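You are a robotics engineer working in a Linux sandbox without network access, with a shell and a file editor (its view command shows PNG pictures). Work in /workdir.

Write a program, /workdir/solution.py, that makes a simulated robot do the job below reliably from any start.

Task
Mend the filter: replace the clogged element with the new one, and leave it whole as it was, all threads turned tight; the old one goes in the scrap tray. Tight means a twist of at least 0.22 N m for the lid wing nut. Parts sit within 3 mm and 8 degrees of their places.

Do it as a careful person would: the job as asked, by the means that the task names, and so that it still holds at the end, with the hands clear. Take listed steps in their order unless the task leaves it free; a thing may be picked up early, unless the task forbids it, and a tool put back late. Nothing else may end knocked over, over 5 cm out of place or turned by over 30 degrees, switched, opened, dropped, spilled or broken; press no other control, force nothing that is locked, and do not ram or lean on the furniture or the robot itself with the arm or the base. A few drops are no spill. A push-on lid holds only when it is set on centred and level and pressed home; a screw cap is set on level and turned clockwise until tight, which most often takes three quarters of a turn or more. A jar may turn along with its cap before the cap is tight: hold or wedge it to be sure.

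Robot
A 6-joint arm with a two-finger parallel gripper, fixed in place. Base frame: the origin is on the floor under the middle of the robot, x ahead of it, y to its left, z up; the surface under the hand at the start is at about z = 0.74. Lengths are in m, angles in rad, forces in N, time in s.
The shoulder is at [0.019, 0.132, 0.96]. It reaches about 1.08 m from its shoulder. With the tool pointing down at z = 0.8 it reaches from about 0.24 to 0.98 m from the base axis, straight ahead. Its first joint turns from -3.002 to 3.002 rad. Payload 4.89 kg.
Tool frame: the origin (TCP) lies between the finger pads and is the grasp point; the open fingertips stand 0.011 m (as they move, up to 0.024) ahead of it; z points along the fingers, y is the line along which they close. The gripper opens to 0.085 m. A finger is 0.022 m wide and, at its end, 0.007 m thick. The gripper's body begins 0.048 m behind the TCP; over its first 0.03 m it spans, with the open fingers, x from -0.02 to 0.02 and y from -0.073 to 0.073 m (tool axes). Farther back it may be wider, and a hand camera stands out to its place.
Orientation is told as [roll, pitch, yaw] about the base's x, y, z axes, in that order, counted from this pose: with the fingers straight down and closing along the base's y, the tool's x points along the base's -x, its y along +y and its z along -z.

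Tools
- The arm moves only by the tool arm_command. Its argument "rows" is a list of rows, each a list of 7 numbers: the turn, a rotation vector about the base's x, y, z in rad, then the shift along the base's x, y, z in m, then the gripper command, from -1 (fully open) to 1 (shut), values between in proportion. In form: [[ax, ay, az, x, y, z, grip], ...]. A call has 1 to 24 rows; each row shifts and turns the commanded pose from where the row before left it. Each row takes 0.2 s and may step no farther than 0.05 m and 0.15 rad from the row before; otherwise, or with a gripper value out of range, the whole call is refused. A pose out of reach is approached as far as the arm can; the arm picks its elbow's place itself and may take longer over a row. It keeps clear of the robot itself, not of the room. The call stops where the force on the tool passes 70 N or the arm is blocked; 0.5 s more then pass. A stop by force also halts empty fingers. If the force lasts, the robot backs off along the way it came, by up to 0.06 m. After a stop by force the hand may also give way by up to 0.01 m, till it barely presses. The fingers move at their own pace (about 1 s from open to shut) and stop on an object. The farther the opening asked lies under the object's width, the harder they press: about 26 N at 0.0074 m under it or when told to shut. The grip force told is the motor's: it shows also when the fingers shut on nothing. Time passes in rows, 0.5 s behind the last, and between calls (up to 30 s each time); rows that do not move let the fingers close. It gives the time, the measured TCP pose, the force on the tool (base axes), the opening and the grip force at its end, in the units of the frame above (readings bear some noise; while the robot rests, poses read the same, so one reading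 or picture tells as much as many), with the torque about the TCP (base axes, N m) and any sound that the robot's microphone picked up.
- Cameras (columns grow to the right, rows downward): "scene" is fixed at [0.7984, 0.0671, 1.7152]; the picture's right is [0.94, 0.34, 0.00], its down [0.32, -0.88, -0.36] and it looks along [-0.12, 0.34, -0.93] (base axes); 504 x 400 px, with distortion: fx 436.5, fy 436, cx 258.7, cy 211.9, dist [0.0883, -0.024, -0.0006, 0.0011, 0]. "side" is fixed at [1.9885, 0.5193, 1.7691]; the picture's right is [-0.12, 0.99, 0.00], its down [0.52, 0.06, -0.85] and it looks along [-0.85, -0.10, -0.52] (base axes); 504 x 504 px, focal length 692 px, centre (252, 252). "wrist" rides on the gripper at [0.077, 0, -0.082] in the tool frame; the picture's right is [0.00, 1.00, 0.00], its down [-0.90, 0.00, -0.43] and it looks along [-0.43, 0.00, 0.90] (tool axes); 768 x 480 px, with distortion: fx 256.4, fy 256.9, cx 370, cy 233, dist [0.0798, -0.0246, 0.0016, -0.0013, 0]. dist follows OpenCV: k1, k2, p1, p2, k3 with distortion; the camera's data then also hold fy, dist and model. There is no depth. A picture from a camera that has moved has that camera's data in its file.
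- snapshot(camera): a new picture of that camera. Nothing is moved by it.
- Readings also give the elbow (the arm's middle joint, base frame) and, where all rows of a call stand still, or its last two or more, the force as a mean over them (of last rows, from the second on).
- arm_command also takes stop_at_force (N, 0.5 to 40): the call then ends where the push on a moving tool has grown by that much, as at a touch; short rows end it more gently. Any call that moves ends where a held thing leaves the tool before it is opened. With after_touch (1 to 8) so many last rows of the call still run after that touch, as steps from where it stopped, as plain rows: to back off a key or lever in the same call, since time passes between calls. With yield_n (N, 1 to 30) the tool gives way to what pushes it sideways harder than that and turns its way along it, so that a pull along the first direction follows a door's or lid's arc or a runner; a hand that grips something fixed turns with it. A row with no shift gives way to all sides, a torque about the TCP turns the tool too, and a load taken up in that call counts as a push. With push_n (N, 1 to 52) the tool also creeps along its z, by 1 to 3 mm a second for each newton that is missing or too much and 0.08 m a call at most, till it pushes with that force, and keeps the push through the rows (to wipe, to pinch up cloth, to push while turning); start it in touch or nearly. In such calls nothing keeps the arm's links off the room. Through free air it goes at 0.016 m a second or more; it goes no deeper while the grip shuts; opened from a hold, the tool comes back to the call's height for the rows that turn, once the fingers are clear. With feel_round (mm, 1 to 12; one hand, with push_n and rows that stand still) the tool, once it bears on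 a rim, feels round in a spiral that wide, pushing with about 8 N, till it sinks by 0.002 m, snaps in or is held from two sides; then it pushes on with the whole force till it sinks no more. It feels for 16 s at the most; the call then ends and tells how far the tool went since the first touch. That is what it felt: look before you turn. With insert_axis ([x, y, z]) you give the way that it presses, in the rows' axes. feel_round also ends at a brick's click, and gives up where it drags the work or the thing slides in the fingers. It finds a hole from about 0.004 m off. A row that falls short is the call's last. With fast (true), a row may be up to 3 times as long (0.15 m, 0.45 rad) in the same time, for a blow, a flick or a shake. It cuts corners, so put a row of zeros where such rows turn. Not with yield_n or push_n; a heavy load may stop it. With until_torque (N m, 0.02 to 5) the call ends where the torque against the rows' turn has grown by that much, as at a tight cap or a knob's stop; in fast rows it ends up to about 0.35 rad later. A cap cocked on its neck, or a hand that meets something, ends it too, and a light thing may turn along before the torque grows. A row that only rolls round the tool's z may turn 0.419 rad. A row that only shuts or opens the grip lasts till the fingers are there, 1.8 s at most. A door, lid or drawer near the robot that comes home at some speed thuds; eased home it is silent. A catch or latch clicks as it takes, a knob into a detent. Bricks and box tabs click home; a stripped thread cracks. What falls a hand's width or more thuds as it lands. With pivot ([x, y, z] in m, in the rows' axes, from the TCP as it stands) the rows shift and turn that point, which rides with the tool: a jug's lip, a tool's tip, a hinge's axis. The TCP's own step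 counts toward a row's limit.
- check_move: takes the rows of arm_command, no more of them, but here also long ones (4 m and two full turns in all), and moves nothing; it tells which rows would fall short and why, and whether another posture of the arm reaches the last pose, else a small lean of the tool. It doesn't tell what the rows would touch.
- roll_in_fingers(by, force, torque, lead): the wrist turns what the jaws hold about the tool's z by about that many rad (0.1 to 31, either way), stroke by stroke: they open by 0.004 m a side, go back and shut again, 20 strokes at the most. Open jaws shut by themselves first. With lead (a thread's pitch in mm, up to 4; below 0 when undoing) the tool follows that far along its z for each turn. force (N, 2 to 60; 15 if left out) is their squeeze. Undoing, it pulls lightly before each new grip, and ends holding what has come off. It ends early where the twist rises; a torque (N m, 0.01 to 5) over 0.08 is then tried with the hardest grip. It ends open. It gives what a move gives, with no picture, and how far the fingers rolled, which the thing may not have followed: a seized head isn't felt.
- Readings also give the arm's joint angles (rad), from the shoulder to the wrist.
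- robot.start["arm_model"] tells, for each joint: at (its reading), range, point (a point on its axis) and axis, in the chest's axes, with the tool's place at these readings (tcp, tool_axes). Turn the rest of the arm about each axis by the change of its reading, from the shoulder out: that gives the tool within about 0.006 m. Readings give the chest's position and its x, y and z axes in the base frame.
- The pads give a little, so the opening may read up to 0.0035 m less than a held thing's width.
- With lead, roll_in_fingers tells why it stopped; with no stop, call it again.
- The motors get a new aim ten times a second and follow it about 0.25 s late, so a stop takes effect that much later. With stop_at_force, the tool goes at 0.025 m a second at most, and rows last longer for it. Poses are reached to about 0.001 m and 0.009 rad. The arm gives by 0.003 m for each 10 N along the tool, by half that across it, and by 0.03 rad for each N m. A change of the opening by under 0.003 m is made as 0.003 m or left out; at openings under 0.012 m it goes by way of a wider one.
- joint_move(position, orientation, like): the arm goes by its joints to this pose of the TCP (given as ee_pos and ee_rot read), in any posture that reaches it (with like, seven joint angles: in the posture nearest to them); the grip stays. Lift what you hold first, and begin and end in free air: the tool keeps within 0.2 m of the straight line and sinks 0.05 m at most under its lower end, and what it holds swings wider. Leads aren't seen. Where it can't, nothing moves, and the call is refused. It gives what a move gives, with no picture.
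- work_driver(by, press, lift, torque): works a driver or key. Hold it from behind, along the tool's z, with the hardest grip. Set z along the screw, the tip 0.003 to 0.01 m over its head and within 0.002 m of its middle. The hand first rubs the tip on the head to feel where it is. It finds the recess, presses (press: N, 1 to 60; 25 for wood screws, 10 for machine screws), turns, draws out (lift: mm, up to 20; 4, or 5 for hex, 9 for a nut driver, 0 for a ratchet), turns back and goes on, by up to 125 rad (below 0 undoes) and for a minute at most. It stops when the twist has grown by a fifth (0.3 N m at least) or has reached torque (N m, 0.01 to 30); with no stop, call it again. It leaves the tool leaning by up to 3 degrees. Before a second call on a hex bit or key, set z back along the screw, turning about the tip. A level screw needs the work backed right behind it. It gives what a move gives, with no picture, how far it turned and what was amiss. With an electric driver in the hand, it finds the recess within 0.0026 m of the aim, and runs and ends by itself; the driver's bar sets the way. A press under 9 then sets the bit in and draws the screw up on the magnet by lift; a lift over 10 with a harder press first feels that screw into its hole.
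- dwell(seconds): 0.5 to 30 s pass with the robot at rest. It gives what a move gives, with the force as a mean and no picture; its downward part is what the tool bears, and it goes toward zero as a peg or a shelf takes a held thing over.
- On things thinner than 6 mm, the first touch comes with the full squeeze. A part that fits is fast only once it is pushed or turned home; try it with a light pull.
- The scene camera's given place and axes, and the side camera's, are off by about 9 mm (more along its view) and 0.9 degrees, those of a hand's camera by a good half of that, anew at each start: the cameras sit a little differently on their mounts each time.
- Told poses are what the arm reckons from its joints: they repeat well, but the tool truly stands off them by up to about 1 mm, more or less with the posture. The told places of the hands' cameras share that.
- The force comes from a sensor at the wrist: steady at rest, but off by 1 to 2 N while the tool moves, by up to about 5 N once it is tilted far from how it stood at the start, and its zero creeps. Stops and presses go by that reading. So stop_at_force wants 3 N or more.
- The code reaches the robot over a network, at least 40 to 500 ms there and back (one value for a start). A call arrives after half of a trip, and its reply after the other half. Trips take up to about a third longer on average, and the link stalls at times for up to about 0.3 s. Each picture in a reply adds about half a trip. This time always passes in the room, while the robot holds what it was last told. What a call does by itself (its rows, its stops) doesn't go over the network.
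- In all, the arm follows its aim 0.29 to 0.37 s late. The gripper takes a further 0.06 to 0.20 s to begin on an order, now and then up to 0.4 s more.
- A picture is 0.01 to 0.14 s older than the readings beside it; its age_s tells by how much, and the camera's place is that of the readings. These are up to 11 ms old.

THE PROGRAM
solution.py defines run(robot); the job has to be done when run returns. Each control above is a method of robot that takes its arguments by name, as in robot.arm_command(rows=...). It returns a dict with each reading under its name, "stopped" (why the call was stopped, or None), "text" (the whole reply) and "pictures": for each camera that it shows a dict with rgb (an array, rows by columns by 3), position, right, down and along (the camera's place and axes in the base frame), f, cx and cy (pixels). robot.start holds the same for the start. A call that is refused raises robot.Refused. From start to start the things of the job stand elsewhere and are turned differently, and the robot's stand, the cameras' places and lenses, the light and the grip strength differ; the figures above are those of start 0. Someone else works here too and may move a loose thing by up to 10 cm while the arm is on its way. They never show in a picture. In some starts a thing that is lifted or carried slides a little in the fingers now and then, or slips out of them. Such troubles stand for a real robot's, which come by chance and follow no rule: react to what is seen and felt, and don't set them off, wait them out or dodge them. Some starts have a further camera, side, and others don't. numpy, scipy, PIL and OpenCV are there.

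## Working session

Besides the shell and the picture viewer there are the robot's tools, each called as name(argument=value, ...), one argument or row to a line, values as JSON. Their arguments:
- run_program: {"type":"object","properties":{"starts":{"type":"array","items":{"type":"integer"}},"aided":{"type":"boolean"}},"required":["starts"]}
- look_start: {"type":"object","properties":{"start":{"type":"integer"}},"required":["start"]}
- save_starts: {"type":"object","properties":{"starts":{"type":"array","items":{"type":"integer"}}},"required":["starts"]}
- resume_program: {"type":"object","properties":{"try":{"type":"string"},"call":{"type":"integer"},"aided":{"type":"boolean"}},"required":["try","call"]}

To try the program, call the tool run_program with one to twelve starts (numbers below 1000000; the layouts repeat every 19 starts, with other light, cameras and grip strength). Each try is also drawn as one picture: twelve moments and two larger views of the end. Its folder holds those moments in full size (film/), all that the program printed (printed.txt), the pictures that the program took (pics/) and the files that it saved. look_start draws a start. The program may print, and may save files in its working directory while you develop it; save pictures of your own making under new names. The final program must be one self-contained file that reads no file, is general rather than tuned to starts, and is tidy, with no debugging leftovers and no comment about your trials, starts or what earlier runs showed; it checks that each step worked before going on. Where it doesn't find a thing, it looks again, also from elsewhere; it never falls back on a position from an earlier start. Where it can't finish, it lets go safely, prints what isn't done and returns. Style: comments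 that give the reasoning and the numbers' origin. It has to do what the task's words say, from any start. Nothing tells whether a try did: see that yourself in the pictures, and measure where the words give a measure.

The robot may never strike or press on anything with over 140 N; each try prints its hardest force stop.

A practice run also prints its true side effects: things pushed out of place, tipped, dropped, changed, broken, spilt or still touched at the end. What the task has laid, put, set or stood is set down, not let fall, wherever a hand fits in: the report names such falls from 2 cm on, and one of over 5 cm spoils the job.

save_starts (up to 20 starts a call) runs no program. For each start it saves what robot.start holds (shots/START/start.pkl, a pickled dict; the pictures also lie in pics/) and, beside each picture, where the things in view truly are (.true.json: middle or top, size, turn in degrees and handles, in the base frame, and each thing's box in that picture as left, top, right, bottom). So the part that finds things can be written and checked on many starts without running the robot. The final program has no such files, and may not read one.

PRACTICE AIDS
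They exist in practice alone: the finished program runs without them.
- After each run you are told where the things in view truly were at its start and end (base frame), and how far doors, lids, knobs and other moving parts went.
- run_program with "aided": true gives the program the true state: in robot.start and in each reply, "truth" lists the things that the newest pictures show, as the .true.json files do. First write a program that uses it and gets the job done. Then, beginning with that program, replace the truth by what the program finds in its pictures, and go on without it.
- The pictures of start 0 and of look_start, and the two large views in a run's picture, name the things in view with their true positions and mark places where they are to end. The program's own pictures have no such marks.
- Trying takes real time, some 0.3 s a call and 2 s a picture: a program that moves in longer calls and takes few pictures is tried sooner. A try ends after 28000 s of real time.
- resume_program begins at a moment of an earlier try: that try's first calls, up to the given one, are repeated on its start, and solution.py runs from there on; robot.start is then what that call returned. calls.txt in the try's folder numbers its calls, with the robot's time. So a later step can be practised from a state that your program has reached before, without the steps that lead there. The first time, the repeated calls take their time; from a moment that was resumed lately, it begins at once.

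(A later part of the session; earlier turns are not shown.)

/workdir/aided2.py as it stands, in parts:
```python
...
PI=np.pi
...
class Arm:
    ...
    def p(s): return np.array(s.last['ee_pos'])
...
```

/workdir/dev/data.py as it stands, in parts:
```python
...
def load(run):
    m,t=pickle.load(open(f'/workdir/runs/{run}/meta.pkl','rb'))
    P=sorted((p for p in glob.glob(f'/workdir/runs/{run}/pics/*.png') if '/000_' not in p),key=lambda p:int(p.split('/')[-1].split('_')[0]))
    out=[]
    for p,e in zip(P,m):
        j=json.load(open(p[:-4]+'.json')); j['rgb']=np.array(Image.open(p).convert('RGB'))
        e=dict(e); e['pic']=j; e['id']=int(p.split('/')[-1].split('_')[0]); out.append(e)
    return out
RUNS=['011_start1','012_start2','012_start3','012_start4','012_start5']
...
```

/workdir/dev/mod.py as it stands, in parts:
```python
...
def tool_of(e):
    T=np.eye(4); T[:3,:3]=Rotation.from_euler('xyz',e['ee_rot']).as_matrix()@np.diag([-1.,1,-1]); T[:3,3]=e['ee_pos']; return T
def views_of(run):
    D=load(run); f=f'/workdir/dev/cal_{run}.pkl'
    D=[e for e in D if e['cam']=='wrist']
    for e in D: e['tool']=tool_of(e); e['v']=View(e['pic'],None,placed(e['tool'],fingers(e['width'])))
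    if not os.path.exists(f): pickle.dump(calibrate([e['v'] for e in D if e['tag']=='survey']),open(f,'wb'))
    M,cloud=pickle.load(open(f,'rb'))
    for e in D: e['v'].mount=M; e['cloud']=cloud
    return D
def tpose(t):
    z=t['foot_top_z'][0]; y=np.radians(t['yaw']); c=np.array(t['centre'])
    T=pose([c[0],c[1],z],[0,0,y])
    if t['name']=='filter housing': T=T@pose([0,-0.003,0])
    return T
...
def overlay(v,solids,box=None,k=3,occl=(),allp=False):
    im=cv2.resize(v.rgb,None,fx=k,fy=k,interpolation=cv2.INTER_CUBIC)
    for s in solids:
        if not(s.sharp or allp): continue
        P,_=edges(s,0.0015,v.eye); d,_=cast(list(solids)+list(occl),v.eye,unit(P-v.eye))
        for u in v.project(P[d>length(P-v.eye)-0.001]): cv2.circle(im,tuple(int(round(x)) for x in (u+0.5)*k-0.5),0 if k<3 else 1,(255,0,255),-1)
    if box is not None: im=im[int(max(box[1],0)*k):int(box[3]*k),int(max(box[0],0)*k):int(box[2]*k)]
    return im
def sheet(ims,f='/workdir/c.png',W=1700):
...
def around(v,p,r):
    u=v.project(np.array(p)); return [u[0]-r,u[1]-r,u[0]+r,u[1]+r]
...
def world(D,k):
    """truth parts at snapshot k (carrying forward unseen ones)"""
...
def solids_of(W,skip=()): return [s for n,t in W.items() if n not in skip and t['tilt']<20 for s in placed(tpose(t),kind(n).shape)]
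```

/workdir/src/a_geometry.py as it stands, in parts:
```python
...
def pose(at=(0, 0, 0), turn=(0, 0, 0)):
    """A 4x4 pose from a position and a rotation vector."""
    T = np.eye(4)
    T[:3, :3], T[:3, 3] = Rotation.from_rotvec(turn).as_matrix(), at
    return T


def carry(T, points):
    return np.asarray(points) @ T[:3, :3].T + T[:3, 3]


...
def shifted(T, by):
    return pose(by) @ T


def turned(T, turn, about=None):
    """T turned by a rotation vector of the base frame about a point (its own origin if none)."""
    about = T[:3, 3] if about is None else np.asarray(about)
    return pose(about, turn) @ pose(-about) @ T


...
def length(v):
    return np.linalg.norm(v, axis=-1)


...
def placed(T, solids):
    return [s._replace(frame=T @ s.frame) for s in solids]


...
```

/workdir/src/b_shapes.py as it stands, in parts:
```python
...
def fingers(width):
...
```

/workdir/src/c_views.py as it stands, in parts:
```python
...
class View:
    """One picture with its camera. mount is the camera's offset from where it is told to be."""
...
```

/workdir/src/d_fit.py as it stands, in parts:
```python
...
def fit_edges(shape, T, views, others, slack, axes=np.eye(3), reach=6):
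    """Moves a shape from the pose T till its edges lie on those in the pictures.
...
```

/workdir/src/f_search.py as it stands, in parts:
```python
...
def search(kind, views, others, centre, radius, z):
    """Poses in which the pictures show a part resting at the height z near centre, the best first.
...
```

```bash
cd /workdir; cat dev/mod.py dev/data.py; cat aided2.py
```

```text
import glob,sys,os
sys.path.insert(0,'/workdir/dev')
for f in sorted(glob.glob('/workdir/src/*.py')): exec(compile(open(f).read(),f,'exec'))
from data import load,RUNS,pick,pickle
np.set_printoptions(precision=2,suppress=True,linewidth=200)
def tool_of(e):
    T=np.eye(4); T[:3,:3]=Rotation.from_euler('xyz',e['ee_rot']).as_matrix()@np.diag([-1.,1,-1]); T[:3,3]=e['ee_pos']; return T
def views_of(run):
    D=load(run); f=f'/workdir/dev/cal_{run}.pkl'
    D=[e for e in D if e['cam']=='wrist']
    for e in D: e['tool']=tool_of(e); e['v']=View(e['pic'],None,placed(e['tool'],fingers(e['width'])))
    if not os.path.exists(f): pickle.dump(calibrate([e['v'] for e in D if e['tag']=='survey']),open(f,'wb'))
    M,cloud=pickle.load(open(f,'rb'))
    for e in D: e['v'].mount=M; e['cloud']=cloud
    return D
def tpose(t):
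    z=t['foot_top_z'][0]; y=np.radians(t['yaw']); c=np.array(t['centre'])
    T=pose([c[0],c[1],z],[0,0,y])
    if t['name']=='filter housing': T=T@pose([0,-0.003,0])
    return T
def get(e,name): return [t for t in e['truth'] if t['name']==name]
def overlay(v,solids,box=None,k=3,occl=(),allp=False):
    im=cv2.resize(v.rgb,None,fx=k,fy=k,interpolation=cv2.INTER_CUBIC)
    for s in solids:
        if not(s.sharp or allp): continue
        P,_=edges(s,0.0015,v.eye); d,_=cast(list(solids)+list(occl),v.eye,unit(P-v.eye))
        for u in v.project(P[d>length(P-v.eye)-0.001]): cv2.circle(im,tuple(int(round(x)) for x in (u+0.5)*k-0.5),0 if k<3 else 1,(255,0,255),-1)
    if box is not None: im=im[int(max(box[1],0)*k):int(box[3]*k),int(max(box[0],0)*k):int(box[2]*k)]
    return im
def sheet(ims,f='/workdir/c.png',W=1700):
    rows=[[]]
    for im in ims:
        if sum(i.shape[1] for i in rows[-1])+im.shape[1]>W and rows[-1]: rows.append([])
        rows[-1].append(im)
    o=np.zeros((sum(max(i.shape[0] for i in r) for r in rows),max(sum(i.shape[1] for i in r) for r in rows),3),np.uint8); y=0
    for r in rows:
        x=0
        for i in r: o[y:y+i.shape[0],x:x+i.shape[1]]=i; x+=i.shape[1]
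        y+=max(i.shape[0] for i in r)
    cv2.imwrite(f,o[...,::-1])
def around(v,p,r):
    u=v.project(np.array(p)); return [u[0]-r,u[1]-r,u[0]+r,u[1]+r]
NAMES={'filter housing':'housing','filter lid':'lid','lid wing nut':'nut','filter spring':'spring','scrap tray':'tray','new element':'new','clogged element':'old'}
def world(D,k):
    """truth parts at snapshot k (carrying forward unseen ones)"""
    W={}
    for e in D[:k+1]:
        nuts=get(e,'lid wing nut')
        for t in e['truth']:
            n=NAMES.get(t['name'])
            if n and n!='nut': W[n]=t
        if len(nuts)==2: W['nut0'],W['nut1']=nuts
        elif nuts:
            c=min(('nut0','nut1'),key=lambda q:length(np.subtract(W[q]['centre'],nuts[0]['centre'])) if q in W else 0.05); W[c]=nuts[0]
    return W
def kind(n): return KINDS[n.rstrip('01')]
def solids_of(W,skip=()): return [s for n,t in W.items() if n not in skip and t['tilt']<20 for s in placed(tpose(t),kind(n).shape)]
import pickle,glob,json,numpy as np
from PIL import Image
from scipy.spatial.transform import Rotation as Rot
R0=np.diag([-1.,1,-1])
def load(run):
    m,t=pickle.load(open(f'/workdir/runs/{run}/meta.pkl','rb'))
    P=sorted((p for p in glob.glob(f'/workdir/runs/{run}/pics/*.png') if '/000_' not in p),key=lambda p:int(p.split('/')[-1].split('_')[0]))
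    out=[]
    for p,e in zip(P,m):
        j=json.load(open(p[:-4]+'.json')); j['rgb']=np.array(Image.open(p).convert('RGB'))
        e=dict(e); e['pic']=j; e['id']=int(p.split('/')[-1].split('_')[0]); out.append(e)
    return out
RUNS=['011_start1','012_start2','012_start3','012_start4','012_start5']
RUNS+=['013_start%d'%i for i in (1,4,6,7,8,9,13,14,15,16,17,18)]
def pick(run,tag,k=0):
    m,t=pickle.load(open(f'/workdir/runs/{run}/meta.pkl','rb'))
    P=sorted((p for p in glob.glob(f'/workdir/runs/{run}/pics/*.png') if '/000_' not in p),key=lambda p:int(p.split('/')[-1].split('_')[0]))
    return [p for p,e in zip(P,m) if e['tag']==tag][k]
import numpy as np, pickle
from scipy.spatial.transform import Rotation as Rot
np.set_printoptions(precision=4,suppress=True,linewidth=200)
PI=np.pi
R0=np.diag([-1.,1,-1])
def rot_of(r): return Rot.from_euler('xyz',r['ee_rot']).as_matrix()@R0
def Rz(a): return Rot.from_rotvec([0,0,a]).as_matrix()
def G(w): return float(np.clip(1-2*w/0.085,-1,1))
def wrap(a,p=2*PI): return (a+p/2)%p-p/2
class Lost(Exception): pass
class Arm:
    def __init__(s,robot):
        s.r=robot; s.last=robot.start; s.g=-1.; s.cp=s.p; s.yaw=0.; s.tilt=np.zeros(3); s.n=0; s.meta=[]; s.held=None; s.seen={}
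    @property
    def p(s): return np.array(s.last['ee_pos'])
    @property
    def F(s):
        for l in s.last['text'].split('\n'):
            if l.startswith('mean force'): return np.array(eval(l.split(':')[1]))
        return np.array(s.last['contact_force'])
    def Rof(s,yaw,tilt): return Rz(yaw)@Rot.from_rotvec(tilt).as_matrix()@R0
    def watch(s,tag):
        l=s.last
        extra=[x for x in l['text'].split('\n') if x.split(':')[0] not in ('time','ee_pos','ee_rot','contact_force','moment','width','grasp_force','joint angles','elbow','chest position','chest axes',"joints allow a turn about the tool's z of",'mean force') and 'as much as' not in x]
        extra=[x[:60] for x in extra if 'force' not in x and 'torque' not in x and 'twist' not in x and 'push' not in x]
        if extra: print(s.n,'NOTE',extra)
        s.trace.append((s.n,tag,{k:l[k] for k in ('time','ee_pos','ee_rot','contact_force','moment','width','grasp_force','stopped')},l.get('truth')))
    trace=[]
    def send(s,rows,tag='',**k):
        rows=[[float(x) for x in r] for r in rows]
        for i in range(0,len(rows),24):
            s.last=s.r.arm_command(rows=rows[i:i+24],**k); s.n+=1; s.watch(tag)
            if s.last['stopped']: break
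        return s.last['stopped']
    def go(s,p=None,yaw=None,tilt=None,step=0.035,hold=0,astep=0.4,**k):
        p=s.cp if p is None else np.array(p,float); yaw=s.yaw if yaw is None else yaw; tilt=s.tilt if tilt is None else np.array(tilt,float)
        d=p-s.cp; pure=not d.any() and not tilt.any() and not s.tilt.any()
        n=int(max(1,np.ceil(np.linalg.norm(d)/step),np.ceil((abs(yaw-s.yaw)+np.linalg.norm(tilt-s.tilt))/(astep if pure else 0.14))))
        Rs=[s.Rof(s.yaw+(yaw-s.yaw)*t,s.tilt+(tilt-s.tilt)*t) for t in np.linspace(0,1,n+1)]
        rows=[[*Rot.from_matrix(b@a.T).as_rotvec(),*(d/n),s.g] for a,b in zip(Rs,Rs[1:])]+[[0]*6+[s.g]]*hold
        st=s.send(rows,'go',**k)
        if st:
            if d.any(): p=s.cp+d*np.clip((s.p-s.cp)@d/(d@d),0,1)
            if yaw!=s.yaw: 
                q=s.last['joint angles']; y=s.last['ee_rot'][2]; yaw=y+2*PI*round((q[0]-q[6]-y)/(2*PI))
        s.cp,s.yaw,s.tilt=p,yaw,tilt
        return st
    def z(s,z,**k): return s.go([s.cp[0],s.cp[1],z],**k)
    def dz(s,d,**k): return s.z(s.cp[2]+d,**k)
    def grip(s,w): s.g=G(w); s.send([[0]*6+[s.g]],'grip'); return s.last['width']
    def trim(s):
        e=s.p-s.cp; s.cp=s.cp+0.5*e*[1,1,0]
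    def snap(s,tag,c='wrist'):
        r=s.r.snapshot(camera=c); s.n+=1
        s.meta.append(dict(tag=tag,cam=c,n=s.n,truth=r.get('truth'),yaw=s.yaw,**{k:s.last[k] for k in ('ee_pos','ee_rot','width','time')}))
        s.T=r['truth']
        for t in s.T:
            if t['name'] in('lid wing nut','scrap') : continue
            o=s.seen.get(t['name'])
            if o is not None and t['name']!=s.held and np.linalg.norm(np.subtract(o['centre'],t['centre']))>0.004: print(s.n,'MOVED',tag,t['name'],o['centre'],'->',t['centre'],t['yaw']-o['yaw'],t['tilt'])
            s.seen[t['name']]=t
        return r
    def get(s,name,near=None):
        L=[t for t in s.T if t['name']==name]
        if not L: return s.seen.get(name)
        if near is not None: L.sort(key=lambda t:np.linalg.norm(np.subtract(t['centre'],near)))
        return L[0]
def q1(p): return np.arctan2(p[1],p[0]-0.06)-np.arcsin(0.133/np.hypot(p[0]-0.06,p[1]))
def near_yaw(y,p,period=2*PI): return q1(p)+wrap(y-q1(p),period)
HAND=[(0,0,.02,0),(0,.03,.02,0.0),(0,-.03,.02,0.0),(0,.055,.025,.04),(0,-.055,.025,.04),(-.077,0,.04,.05),(0,0,.045,.05)]
class Job:
    def __init__(s,robot):
        s.a=Arm(robot); s.obs={}
    def clear(s,p,yaw,skip=()):
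        m=1
        for dx,dy,r,h in HAND:
            q=p[:2]+(Rz(yaw)@[dx,dy,0])[:2]
            for k,L in s.obs.items():
                if k in skip: continue
                for x,y,rr,top in L:
                    if top>p[2]+(h or -0.025)-0.005: m=min(m,np.hypot(q[0]-x,q[1]-y)-r-rr)
        return m
    def house(s):
        t=s.a.get('filter lid') if s.lid_on else None
        if t is None:
            t=s.a.get('filter housing'); y=np.radians(t['yaw']); c=np.array(t['centre'])-Rz(y)@[0,0.0028,0]
        else: c=np.array(t['centre'],float)
        s.hy=np.radians(t['yaw']); s.hc=c*[1,1,0]
        s.obs['h']=[(*s.P(x,0,0)[:2],r,0.9) for x,r in((0,.05),(.05,.035),(-.05,.035))]
    def P(s,x,y,z): return s.hc+Rz(s.hy)@[x,y,z]
    def spot(s,r,yaws):
        best=None
        for x in np.arange(-0.2,0.29,0.02):
            for y in np.arange(-0.18,0.11,0.02):
                p=s.P(x,y,0.765)
                if np.hypot(*p[:2])>0.82: continue
                room=min(np.hypot(p[0]-o[0],p[1]-o[1])-o[2] for L in s.obs.values() for o in L)-r
                for yw in yaws:
                    sc=min(room,s.clear(p,yw),0.04)-0.05*np.hypot(x,y)
                    if best is None or sc>best[0]: best=(sc,p,yw)
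        return best[1:]
    def inhand(s,name,tag):
        a=s.a; a.snap(tag+':'+name); t=a.get(name,a.p)
        d=Rz(a.yaw).T@(np.array(t['centre'])-a.p)
        if tag=='lifted': s.d0=d; s.nl=getattr(s,'nl',0)+1
        if tag!='on' and (np.linalg.norm(d-s.d0)>0.0019 or t['tilt']>1): print(a.n,'SLID',s.nl,tag,name[-7:],np.round(s.d0*1000),np.round(d*1000),t['tilt']); s.d0=d
        if a.last['width']<0.01 or np.linalg.norm(d)>0.1: s.lost=t; raise Lost(name)
        return t
    def search(s,name):
        a=s.a; c=np.array(s.lost['centre']); print(a.n,'LOST',s.nl,name,'at',a.p,'lies',c,s.lost['yaw'],s.lost['tilt'])
        a.z(1.06); a.grip(0.085); a.held=None; q=q1(a.cp); p=a.cp
        for dy in(-1.5,0,1.5): a.go(p,q+dy); a.snap('lost:'+name)
        t=a.get(name,c); c=np.array(t['centre']); a.seen[name]=t
        if c[2]>0.7 and np.hypot(*c[:2])<0.88:
            for dy in(1.5,-1): a.go([c[0],c[1],0.93],q+dy); a.snap('lostnear:'+name)
        return t
    def park(s,name,key,r,top,H):
        try: return s.park1(name,key,r,top,H)
        except Lost:
            t=s.search(name); c=np.array(t['centre']); s.obs[key]=[(c[0],c[1],r,top)]
            s.bad=getattr(s,'bad',set())|({key} if t['tilt']>10 else set()); s.a.z(0.97); return c,s.a.yaw
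    def park1(s,name,key,r,top,H):
        a=s.a; a.held=name
        t=s.inhand(name,'lifted')
        p,yw=s.spot(r,[y for y in a.yaw+PI*np.arange(-2,3) if abs(y-q1(s.hc))<2.6])
        a.go([p[0],p[1],a.cp[2]],yw); t=s.inhand(name,'over')
        a.dz(0.74+0.012-t['foot_top_z'][0]); t=s.inhand(name,'low')
        a.dz(-0.03,stop_at_force=4); a.grip(a.last['width']+0.02); a.snap('released:'+name); a.z(0.83); a.snap('parked:'+name); a.held=None
        s.obs[key]=[(p[0],p[1],r,top)]; a.z(0.95); return p,yw
    def find(s,name,key,p,yw,zs,w):
        a=s.a; a.g=G(w)
        if key in getattr(s,'bad',()): raise StopIteration
        a.go([p[0],p[1],0.95],yw); a.snap('seek:'+name)
        for z in zs:
            t=a.get(name,p); q=np.array(t['centre'])
            if np.linalg.norm((q-p)[:2])>0.004: print(a.n,'MOVED',name,p,q,t['yaw'],t['tilt'])
            p=q
            if name in('filter lid','lid wing nut'): yw=near_yaw(np.radians(t['yaw']),p,PI); ys=[y for y in (yw-PI,yw,yw+PI) if abs(y-q1(p))<2.9]
            else: ys=q1(p)+np.arange(-6,7)*0.4
            yw=max(ys,key=lambda y:min(0.03,s.clear(np.array([p[0],p[1],zs[-1]]),y,[key]))-0.001*abs(y-a.yaw))
            a.go([p[0],p[1],a.cp[2]],yw); a.z(z); a.trim(); a.snap('near:'+name)
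        t=a.get(name,p); q=np.array(t['centre'])
        if np.linalg.norm((q-p)[:2])>0.004: print(a.n,'MOVED LATE',name,p,q); a.z(0.95); return s.find(name,key,q,yw,zs,w)
        a.grip(0); a.held=name; s.obs.pop(key,None)
    def unscrew(s,sx):
        a=s.a; a.g=G(0.03)
        n=s.P(sx,0,0); y0=near_yaw(s.hy,n,PI); y0=y0-PI if y0>q1(n)-0.2 else y0
        if y0<q1(n)-2.95: y0+=PI
        a.go(n+[0,0,0.95],y0); a.snap('over stud'); s.house(); n=s.P(sx,0,0); z=0.9015
        for i in range(14):
            a.go(yaw=y0); a.go(n+[0,0,z],step=0.02)
            if i in(0,1,5): a.snap('at nut')
            a.grip(0); a.go(yaw=y0+PI+(0.3 if i==0 else 0),hold=2); F=a.F
            n=n+np.clip(F*[1,1,0]*0.00005,-3e-4,3e-4)
            if i>=5:
                a.dz(0.003,hold=3); dF=a.F[2]; 
                if a.p[2]>a.cp[2]-0.0012 and dF>-2: break
                a.dz(-0.003)
            a.grip(0.05); z+=0.0003
        if i!=8: print(a.n,'off after',i+1)
        a.z(0.95)
    def screw(s,sx):
        a=s.a; name='lid wing nut'
        a.z(0.95); s.inhand(name,'lifted')
        n=s.P(sx,0,0); y0=near_yaw(s.hy,n,PI); y0=y0+PI if y0<q1(n)-0.1 else y0
        a.go(n+[0,0,0.95],y0); s.inhand(name,'over'); s.house(); n=s.P(sx,0,0); a.go(n+[0,0,0.925]); a.trim(); t=s.inhand(name,'low')
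        a.go(a.cp+(n-t['centre'])*[1,1,0]*(np.linalg.norm((n-t['centre'])[:2])>0.0011)-[0,0,0.002])
        a.dz(-0.03,stop_at_force=3); t=s.inhand(name,'on'); a.dz(-0.001); z=0.9055; a.held=None
        for i in range(14):
            st=a.go(yaw=y0-PI,until_torque=0.15,astep=0.2); F=a.F
            n=n+np.clip(F*[1,1,0]*0.00005,-3e-4,3e-4)
            if st or (i>5 and a.last['moment'][2]>0.15): break
            a.grip(0.05); a.go(yaw=y0); z-=0.0005; a.go(n+[0,0,z])
            if i in (0,4): a.snap('at nut')
            a.grip(0)
        M=[]
        for j in range(20):
            if a.yaw<q1(n)-2.9:
                y=a.yaw+0.43+PI; a.grip(0.03); a.dz(0.025); a.go(yaw=y); a.dz(-0.025); a.grip(0)
            a.go(yaw=a.yaw-0.08); M.append(a.last['moment'][2])
            if M[-1]>0.4: break
        a.go(hold=4); print(a.n,'tight',i,len(M),M[-1],a.last['moment'][2]); a.snap('tight')
        a.grip(0.035); a.z(0.95)
    def run(s):
        a=s.a; a.T=a.r.start['truth']; s.lid_on=True; s.house()
        q=q1(s.hc); a.z(1.11)
        for k,(dy,z,tl,off) in enumerate([(0,1.1,0,0),(-1.2,1.08,0.4,0),(-2.4,1.1,0,0.05),(-1.2,1.08,-0.3,-0.05),(0.4,1.08,0.4,0.03),(1.5,1.1,0,0),(2.6,1.08,0.3,0),(2.6,0.95,0,0),(1.1,0.95,0.3,0),(-0.5,0.95,0,0)]):
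            a.go(s.hc+Rz(q+dy)@[off,0,z],q+dy,[0,tl,0]); a.trim(); a.snap('survey'); 
        s.house(); a.snap('scene','scene')
        t=a.get('scrap tray'); s.obs['tray']=[(*t['centre'][:2],0.095,0.775)]
        t=a.get('new element'); s.obs['new']=[(*t['centre'][:2],0.025,0.852)]
        s.obs['leaf']=[(*s.P(x,0.19+0.05*k,0)[:2],0.02,0.8+0.08*k) for x in np.arange(-.22,.25,.03) for k in range(3)]
        N=[]
        for sx in(-0.058,0.058):
            s.unscrew(sx); N.append(s.park('lid wing nut','n%g'%sx,0.025,0.761,0))
        def onhouse(name,w,z,up):
            a.g=G(w); y=near_yaw(s.hy,s.hc,PI); a.go(s.P(0,0,0.95),y); a.trim(); a.snap('on house:'+name); s.house()
            t=a.get(name); a.go([*t['centre'][:2],0.92],near_yaw(s.hy,s.hc,PI)); a.snap('on house:'+name); a.z(z); a.snap('at:'+name); a.grip(0); a.held=name; a.snap('gripped:'+name); a.z(up,step=0.02)
        onhouse('filter lid',0.085,0.866,0.95); s.lid_on=False; L=s.park('filter lid','lid',0.07,0.8,0)
        onhouse('filter spring',0.04,0.885,0.95); S=s.park('filter spring','spring',0.02,0.753,0)
        name='clogged element'
        onhouse(name,0.07,0.864,1.02); s.inhand(name,'lifted'); c=a.get('scrap tray')['centre']
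        a.go([c[0],c[1],1.02]); t=s.inhand(name,'over'); c=a.get('scrap tray')['centre']; a.go([c[0],c[1],1.02]); a.dz(0.757-t['foot_top_z'][0]); s.inhand(name,'low'); a.dz(-0.03,stop_at_force=4); a.grip(0.07); a.z(0.95); a.snap('parked:'+name); a.held=None
        s.obs['old']=[(c[0],c[1],0.025,0.856)]
        def insert(name,up,foot,w,force):
            a.z(up,step=0.025); t=s.inhand(name,'lifted')
            y=near_yaw(s.hy-wrap(np.radians(t['yaw'])-a.yaw,PI)*(name=='filter lid'),s.hc,PI)
            if name=='filter lid' and abs(wrap(np.radians(t['yaw'])+y-a.yaw-s.hy))>1: y+=PI if y<q1(s.hc) else -PI
            a.go(s.P(0,0,up),y); a.trim(); t=s.inhand(name,'over'); s.house()
            a.go(s.P(0,0,a.cp[2]+foot-t['foot_top_z'][0])); t=s.inhand(name,'low')
            e=(s.hc-t['centre'])*[1,1,0]
            if np.linalg.norm(e)>0.0011: a.go(a.cp+e)
            a.dz(-0.12,stop_at_force=force,step=0.02); s.inhand(name,'on'); a.grip(w); a.z(0.93); a.snap('done:'+name); a.held=None; a.z(0.95)
        s.find('new element','new',np.array(a.get('new element')['centre']),a.yaw,[0.91,0.852],0.075); insert('new element',1.02,0.852,0.07,5)
        s.find('filter spring','spring',*S,[0.82,0.765],0.045); insert('filter spring',0.95,0.872,0.04,3)
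        s.find('filter lid','lid',*L,[0.85,0.766],0.085); insert('filter lid',0.96,0.897,0.085,6); s.lid_on=True
        for sx,n in zip((-0.058,0.058),N):
            s.find('lid wing nut','n%g'%sx,*n,[0.82,0.765],0.035); s.screw(sx)
        a.g=-1; a.go(s.P(0,0,0.96)); a.snap('end')
def run(robot):
    Arm.trace=[]
    j=Job(robot)
    try: j.run()
    except Lost as e: j.search(str(e))
    except StopIteration: print('part lies badly')
    finally: pickle.dump((j.a.meta,Arm.trace),open('meta.pkl','wb'))
```

View /workdir/start0/pics/000_side.png

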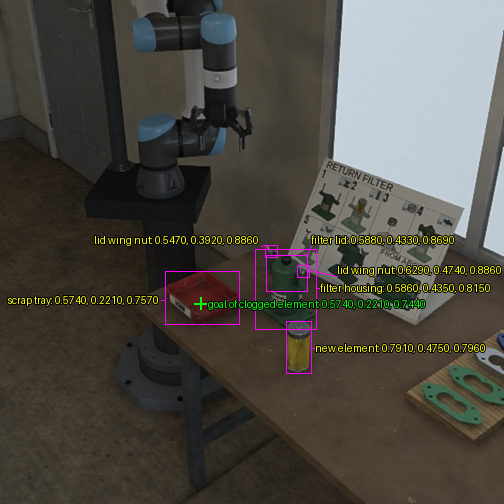

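View /workdir/start0/pics/000_scene.png

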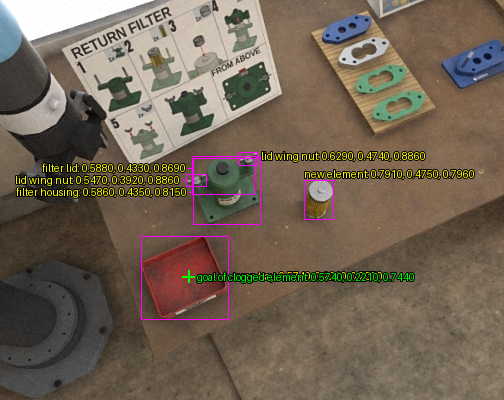

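View /workdir/start0/pics/000_wrist.png

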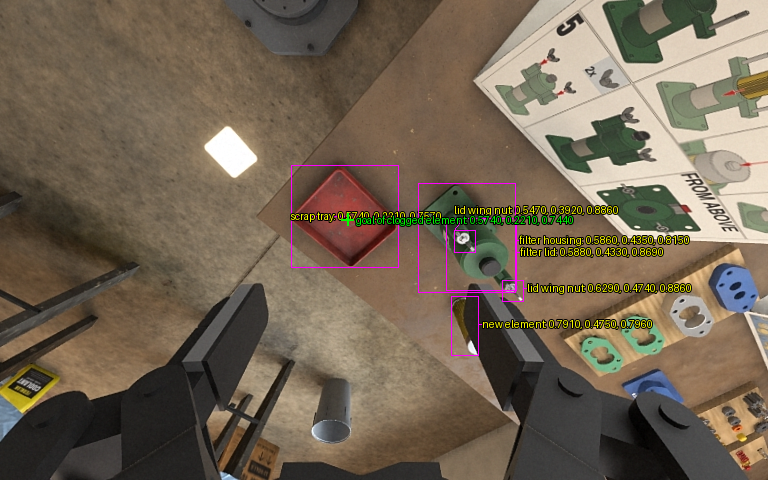

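```bash
cd /workdir; python -c "
import pickle,numpy as np
np.set_printoptions(precision=4,suppress=True,linewidth=200)
s=pickle.load(open('shots/0/start.pkl','rb'))
for k,v in s.items():
    if k=='pictures': print(k,{c:list(p.keys()) for c,p in v.items()})
    elif k=='text': pass
    else: print(k,v)
"; ls runs; ls shots/0 shots/0/pics; cat shots/0/pics/*scene.true.json | head -c 2500
```

```text
stopped None
time 0.0
ee_pos [0.4613, 0.2639, 1.1206]
ee_rot [0.0, -0.002, 0.002]
contact_force [-0.1, -0.2, 0.1]
moment [0.03, -0.01, 0.0]
width 0.0851
grasp_force 0.1
joint angles [0.298, -0.072, 0.0, 1.696, 1.627, 1.571, 0.297]
elbow [0.0289, -0.0019, 1.384]
chest position [-0.0001, 0.0001, 0.9599]
chest axes [[1.0, 0.0002, 0.0], [-0.0002, 1.0, 0.0], [0.0, 0.0, 1.0]]
pictures {'scene': ['position', 'right', 'down', 'along', 'f', 'cx', 'cy', 'fy', 'dist', 'model', 'age_s', 'rgb'], 'wrist': ['position', 'right', 'down', 'along', 'f', 'cx', 'cy', 'fy', 'dist', 'model', 'age_s', 'rgb'], 'side': ['position', 'right', 'down', 'along', 'f', 'cx', 'cy', 'age_s', 'rgb']}
arm_model {'at': [0.29845, -0.07191, 0.0, 1.69663, 1.62577, 1.57097, 0.29723], 'range': [[-2.96706, 2.96706], [-1.65806, 1.95477], [0.0, 0.0], [0.03491, 2.86234], [-1.15192, 4.76475], [-2.96706, 2.96706], [-3.05433, 3.05433]], 'point': [[0.06, 0.0, 0.0], [0.0194, 0.1319, 0.0], [0.0194, 0.1319, 0.0], [0.0288, -0.0023, 0.4239], [0.4029, 0.1128, 0.4028], [0.3655, 0.2342, 0.4028], [0.4612, 0.2636, 0.3029]], 'axis': [[0.0, 0.0, 1.0], [-0.2941, 0.9558, 0.0], [0.0, 0.0, 0.0], [-0.2941, 0.9558, 0.0], [0.2941, -0.9558, 0.0], [-0.9558, -0.2941, -0.0011], [0.0011, 0.0002, -1.0]], 'slides': [False, False, False, False, False, False, False], 'tcp': [0.4614, 0.2637, 0.1608], 'tool_axes': [[-1.0, -0.0012, -0.0011], [-0.0012, 1.0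, 0.0002], [0.0011, 0.0002, -1.0]]}
002_start0
003_start0
004_start0
005_start0
006_start0
007_start0
008_start0
009_start0
010_start0
011_start1
012_start2
012_start3
012_start4
012_start5
013_start1
013_start13
013_start14
013_start15
013_start16
013_start17
013_start18
013_start4
013_start6
013_start7
013_start8
013_start9
shots/0:
pics
start.pkl

shots/0/pics:
000_scene.json
000_scene.png
000_scene.true.json
000_side.json
000_side.png
000_side.true.json
000_wrist.json
000_wrist.png
000_wrist.true.json
{"time_s": 0.0, "things": [{"name": "new element", "centre": [0.791, 0.475, 0.796], "size": [0.05, 0.049, 0.112], "yaw": 159.0, "tilt": 0, "foot_top_z": [0.74, 0.852], "box": [304, 180, 333, 219]}, {"name": "filter lid", "centre": [0.588, 0.433, 0.869], "size": [0.138, 0.068, 0.058], "yaw": 45.0, "tilt": 0, "foot_top_z": [0.84, 0.898], "box": [192, 158, 254, 194]}, {"name": "lid wing nut", "centre": [0.547, 0.392, 0.886], "size": [0.04, 0.017, 0.021], "yaw": 45.0, "tilt": 0, "foot_top_z": [0.876, 0.897], "box": [186, 174, 206, 186]}, {"name": "lid wing nut", "centre": [0.629, 0.474, 0.886], "size": [0.04, 0.017, 0.021], "yaw": 45.0, "tilt": 0, "foot_top_z": [0.876, 0.897], "box": [239, 152, 257, 165]}, {"name": "scrap", "top": [0.574, 0.221, 0.744], "size": [0.144, 0.124], "yaw": 45.0}, {"name": "scrap tray", "centre": [0.574, 0.221, 0.757], "size": [0.15, 0.13, 0.035], "yaw": 45.0, "tilt": 0, "foot_top_z": [0.74, 0.775], "box": [141, 236, 228, 319]}, {"name": "filter housing", "centre": [0.586, 0.435, 0.815], "size": [0.14, 0.098, 0.151], "yaw": 45.0, "tilt": 0, "foot_top_z": [0.74, 0.89], "box": [193, 156, 260, 224]}]}
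```

```bash
cd /workdir/dev; cat > t20.py <<'E'
from mod import *
import json,time
for n in [int(a) for a in sys.argv[1:]] or range(19):
    s=pickle.load(open(f'/workdir/shots/{n}/start.pkl','rb'))
    tool=tool_of(s)
    tr=[t for f in glob.glob(f'/workdir/shots/{n}/pics/*.true.json') for t in json.load(open(f))['things'] if t['name']=='filter housing'][0]
    V={c:View(p,None,placed(tool,fingers(s['width']))) for c,p in s['pictures'].items()}
    t=time.time()
    F=search(KINDS['closed'],[V['scene'],V['wrist']],[],np.array(s['ee_pos']),0.6,0.74)
    print(n,'hand-house',np.round(np.subtract(tr['centre'],s['ee_pos'])[:2],2),list(V),' | '.join('%.0fmm c%.2f s%.2f'%(length((T[:3,3]-tr['centre'])[:2])*1000,c,u) for T,c,u in F[:3]),'%.1fs'%(time.time()-t))
E
python t20.py
```

```text
0 hand-house [0.12 0.17] ['scene', 'wrist', 'side'] 3mm c0.86 s0.43 | 314mm c0.34 s0.26 | 394mm c0.27 s0.25 0.6s
1 hand-house [-0.01  0.31] ['scene', 'wrist', 'side'] 7mm c0.66 s0.30 | 183mm c0.47 s0.17 | 262mm c0.39 s0.22 0.6sTraceback (most recent call last):
  File "/workdir/dev/t20.py", line 6, in <module>
    tr=[t for f in glob.glob(f'/workdir/shots/{n}/pics/*.true.json') for t in json.load(open(f))['things'] if t['name']=='filter housing'][0]
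       ~~~~~~~~~~~~~~~~~~~~~~~~~~~~~~~~~~~~~~~~~~~~~~~~~~~~~~~~~~~~~~~~~~~~~~~~~~~~~~~~~~~~~~~~~~~~~~~~~~~~~~~~~~~~~~~~~~~~~~~~~~~~~~~~~~~^^^
IndexError: list index out of range
```

```bash
cd /workdir/dev; python -c "
from mod import *
import collections
D=load('013_start1')
print([e['tag'] for e in D])
"
```

```text
['survey', 'survey', 'survey', 'survey', 'survey', 'survey', 'survey', 'survey', 'survey', 'survey', 'scene', 'over stud', 'at nut', 'at nut', 'at nut', 'lifted:lid wing nut', 'over:lid wing nut', 'low:lid wing nut', 'released:lid wing nut', 'parked:lid wing nut', 'over stud', 'at nut', 'at nut', 'at nut', 'lifted:lid wing nut', 'over:lid wing nut', 'low:lid wing nut', 'released:lid wing nut', 'parked:lid wing nut', 'on house:filter lid', 'on house:filter lid', 'at:filter lid', 'gripped:filter lid', 'lifted:filter lid', 'over:filter lid', 'low:filter lid', 'released:filter lid', 'parked:filter lid', 'on house:filter spring', 'on house:filter spring', 'at:filter spring', 'gripped:filter spring', 'lifted:filter spring', 'over:filter spring', 'low:filter spring', 'released:filter spring', 'parked:filter spring', 'on house:clogged element', 'on house:clogged element', 'at:clogged element', 'gripped:clogged element', 'lifted:clogged element', 'over:clogged element', 'low:clogged element', 'parked:clogged element', 'seek:new element', 'near:new element', 'near:new element', 'lifted:new element', 'over:new element', 'low:new element', 'on:new element', 'done:new element', 'seek:filter spring', 'near:filter spring', 'near:filter spring', 'lifted:filter spring', 'over:filter spring', 'low:filter spring', 'on:filter spring', 'done:filter spring', 'seek:filter lid', 'near:filter lid', 'near:filter lid', 'lifted:filter lid', 'lost:filter lid', 'lost:filter lid', 'lost:filter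 lid', 'lostnear:filter lid', 'lostnear:filter lid']
```

```bash
cd /workdir/dev; cat > t20.py <<'E'
from mod import *
import json,time
for n in [int(a) for a in sys.argv[1:]] or range(19):
    s=pickle.load(open(f'/workdir/shots/{n}/start.pkl','rb'))
    tool=tool_of(s)
    A={os.path.basename(f)[4:-10]:json.load(open(f))['things'] for f in glob.glob(f'/workdir/shots/{n}/pics/*.true.json')}
    tr=[t for L in A.values() for t in L if t['name'] in('filter housing','filter lid')]
    if not tr: print(n,{c:[t['name'] for t in L] for c,L in A.items()}); continue
    tr=tr[0]
    V={c:View(p,None,placed(tool,fingers(s['width']))) for c,p in s['pictures'].items()}
    t=time.time()
    F=search(KINDS['closed'],[V['scene'],V['wrist']],[],np.array(s['ee_pos']),0.6,0.74)
    print(n,'hand-house',np.round(np.subtract(tr['centre'],s['ee_pos'])[:2],2),[c for c,L in A.items() if any('filter' in t['name'] for t in L)],' | '.join('%.0fmm c%.2f s%.2f'%(length((T[:3,3]-tr['centre'])[:2])*1000,c,u) for T,c,u in F[:3]),'%.1fs'%(time.time()-t))
E
python t20.py
```

```text
0 hand-house [0.13 0.17] ['wrist', 'side', 'scene'] 4mm c0.86 s0.43 | 316mm c0.34 s0.26 | 396mm c0.27 s0.25 0.7s
1 hand-house [-0.01  0.3 ] ['wrist', 'side', 'scene'] 6mm c0.66 s0.30 | 186mm c0.47 s0.17 | 265mm c0.39 s0.22 0.7s
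2 hand-house [-0.03  0.36] ['wrist', 'side', 'scene'] 11mm c0.73 s0.28 | 179mm c0.39 s0.21 | 375mm c0.25 s0.19 0.4s
3 hand-house [-0.02  0.44] ['wrist', 'side', 'scene'] 3mm c0.71 s0.31 | 215mm c0.34 s0.24 0.3s
4 hand-house [0.09 0.49] ['wrist', 'side', 'scene'] 4mm c0.69 s0.27 | 210mm c0.35 s0.20 0.3s
5 hand-house [0.19 0.07] ['wrist', 'side', 'scene'] 2mm c0.68 s0.39 | 151mm c0.28 s0.20 | 50mm c0.28 s0.19 0.8s
6 hand-house [0.06 0.09] ['wrist', 'side', 'scene'] 11mm c0.75 s0.34 | 299mm c0.26 s0.25 | 250mm c0.30 s0.19 0.8s
7 hand-house [ 0.3  -0.03] ['wrist', 'side', 'scene'] 5mm c0.68 s0.32 | 255mm c0.28 s0.27 | 186mm c0.26 s0.16 0.7s
8 hand-house [-0.07  0.25] ['wrist', 'side', 'scene'] 11mm c0.81 s0.37 | 207mm c0.46 s0.22 | 186mm c0.37 s0.24 0.6s
9 hand-house [ 0.14 -0.03] ['wrist', 'side', 'scene'] 5mm c0.80 s0.35 | 221mm c0.33 s0.21 | 236mm c0.30 s0.20 0.8s
10 hand-house [0.04 0.33] ['wrist', 'side', 'scene'] 4mm c0.84 s0.33 | 244mm c0.45 s0.28 | 221mm c0.37 s0.24 0.5s
11 hand-house [0.23 0.04] ['wrist', 'side', 'scene'] 6mm c0.88 s0.42 | 232mm c0.28 s0.19 | 188mm c0.20 s0.20 0.6s
12 hand-house [ 0.39 -0.1 ] ['wrist', 'side', 'scene'] 10mm c0.74 s0.31 | 221mm c0.25 s0.23 | 300mm c0.18 s0.28 0.6s
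13 hand-house [0.07 0.43] ['wrist', 'side', 'scene'] 2mm c0.77 s0.28 | 168mm c0.45 s0.25 | 232mm c0.39 s0.22 0.4s
14 hand-house [0.22 0.12] ['wrist', 'side', 'scene'] 2mm c0.81 s0.33 | 205mm c0.31 s0.19 | 171mm c0.20 s0.18 0.6s
15 hand-house [0.03 0.28] ['wrist', 'side', 'scene'] 6mm c0.86 s0.38 | 248mm c0.43 s0.28 | 376mm c0.24 s0.25 0.5s
16 hand-house [0.08 0.05] ['wrist', 'side', 'scene'] 7mm c0.86 s0.29 | 229mm c0.31 s0.18 | 401mm c0.22 s0.20 0.7s
17 hand-house [ 0.42 -0.09] ['wrist', 'side', 'scene'] 3mm c0.60 s0.28 | 225mm c0.22 s0.22 | 389mm c0.10 s0.33 0.7s
18 hand-house [ 0.11 -0.01] ['wrist', 'side', 'scene'] 2mm c0.81 s0.30 | 479mm c0.33 s0.28 | 350mm c0.27 s0.22 0.7s
```

```bash
cd /workdir/dev; cat > t21.py <<'E'
from mod import *
import collections
S=collections.defaultdict(list)
rng=np.random.default_rng(0)
for run in RUNS:
    D=views_of(run); sv=[e['v'] for e in D if e['tag']=='survey']
    W=world(D,9); t0=W['housing']
    H,_=fit_edges(KINDS['closed'].shape,tpose(t0),sv,solids_of(W,('housing','lid','old','spring')),(.01,.01,.003,.002,.002,.1))
    S['survey z'].append((H[2,3]*1000-740,0,0,0,0))
    H[2,3]=0.74
    for k,e in enumerate(D):
        if k<10: continue
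        W=world(D,k); t=W['housing']
        if length(np.subtract(t['centre'],t0['centre']))>0.0001 or t['yaw']!=t0['yaw']: continue
        if not(e['tag'].startswith(('over stud','on house','at nut','done','tight')) or (e['tag'].startswith(('over:','low:')) and length((e['tool'][:3,3]-H[:3,3])[:2])<0.07)): continue
        lid_on='lid' in W and length(np.subtract(W['lid']['centre'],carry(H,Z*0.129)))<0.004
        prior=shifted(turned(H,Z*rng.normal()*0.01),np.r_[rng.normal(size=2)*0.001,0])
        T,s=fit_edges(HOUSING,prior,[e['v']],solids_of(W,('housing',)),(.005,.005,.0002,.001,.001,.05))
        d=[(T@st)[:3,3]-(H@st)[:3,3] for st in STUDS]
        S[e['tag']+('+lid' if lid_on else '')].append((*(e['tool'][:3,:3].T@np.mean(d,0))[:2]*1000,max(length(x[:2]) for x in d)*1000,s,0))
for k,v in S.items():
    v=np.array(v); print('%-32s n%3d'%(k,len(v)),'mean',v.mean(0)[:4],'sd',v.std(0)[:2],'max stud err %.2f'%v[:,2].max(),'min s %.2f'%v[:,3].min())
E
time python t21.py
```

```text
survey z                         n 17 mean [0.1 0.  0.  0. ] sd [0.46 0.  ] max stud err 0.00 min s 0.00
at nut+lid                       n 94 mean [ 0.57 -0.07  0.77  0.49] sd [0.48 0.32] max stud err 1.78 min s 0.37
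over stud+lid                    n 25 mean [ 0.47 -0.13  0.66  0.51] sd [0.42 0.24] max stud err 1.32 min s 0.38
on house:filter lid+lid          n 14 mean [0.12 0.43 0.8  0.39] sd [0.17 0.26] max stud err 1.41 min s 0.34
on house:filter spring           n 12 mean [-0.16  0.09  0.4   0.46] sd [0.19 0.15] max stud err 0.70 min s 0.40
on house:clogged element         n 12 mean [-0.14  0.17  0.51  0.46] sd [0.18 0.22] max stud err 0.89 min s 0.39
over:new element                 n  5 mean [-0.72  0.52  1.18  0.44] sd [0.3  0.34] max stud err 1.96 min s 0.38
low:new element                  n  5 mean [-0.2   0.2   0.56  0.43] sd [0.34 0.15] max stud err 0.75 min s 0.38
done:new element                 n  5 mean [0.01 0.14 0.47 0.43] sd [0.22 0.23] max stud err 0.87 min s 0.41
over:filter spring               n  4 mean [-0.07  0.4   0.66  0.44] sd [0.07 0.08] max stud err 0.83 min s 0.40
low:filter spring                n  4 mean [0.04 0.26 0.41 0.4 ] sd [0.11 0.13] max stud err 0.53 min s 0.38
done:filter spring               n  4 mean [0.05 0.28 0.47 0.45] sd [0.19 0.15] max stud err 0.56 min s 0.42
over:filter lid                  n  4 mean [ 0.28 -0.04  0.53  0.53] sd [0.25 0.29] max stud err 0.80 min s 0.47
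low:filter lid                   n  4 mean [0.18 0.13 0.62 0.52] sd [0.23 0.34] max stud err 0.96 min s 0.47
done:filter lid+lid              n  5 mean [0.2  0.27 1.11 0.39] sd [0.27 0.55] max stud err 1.38 min s 0.37
over:lid wing nut+lid            n  9 mean [0.39 0.28 0.85 0.46] sd [0.35 0.41] max stud err 1.35 min s 0.38
low:lid wing nut+lid             n  9 mean [0.49 0.15 0.9  0.45] sd [0.44 0.35] max stud err 1.62 min s 0.37
tight+lid                        n  6 mean [0.82 0.25 1.16 0.36] sd [0.64 0.29] max stud err 1.56 min s 0.33
real	0m31.365s
user	0m29.204s
sys	0m1.096s
```

```bash
cd /workdir/dev; cat > t22.py <<'E'
from mod import *
ims=[]
for run in RUNS:
    D=views_of(run); sv=[e['v'] for e in D if e['tag']=='survey']
    W=world(D,9); t0=W['housing']
    H,_=fit_edges(KINDS['closed'].shape,tpose(t0),sv,solids_of(W,('housing','lid','old','spring')),(.01,.01,.003,.002,.002,.1))
    for k,e in enumerate(D):
        if e['tag']=='low:lid wing nut' and e['tool'][2,3]>0.9 and len(ims)<6:
            W=world(D,k)
            T,s=fit_edges(KINDS['closed'].shape,H,[e['v']],solids_of(W,('housing','lid','old','spring','new')),(.005,.005,.0002,.001,.001,.05))
            N=e['tool']@pose(0.0255*Z,PI*Y)
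            v=e['v']; b=around(v,e['tool'][:3,3]-0.035*Z,70)
            ims.append(overlay(v,placed(T,KINDS['closed'].shape)+placed(N,NUT),b,4,v.hand)); break
sheet(ims)
E
time python t22.py
```

```text
real	0m21.918s
user	0m21.681s
sys	0m0.343s
```

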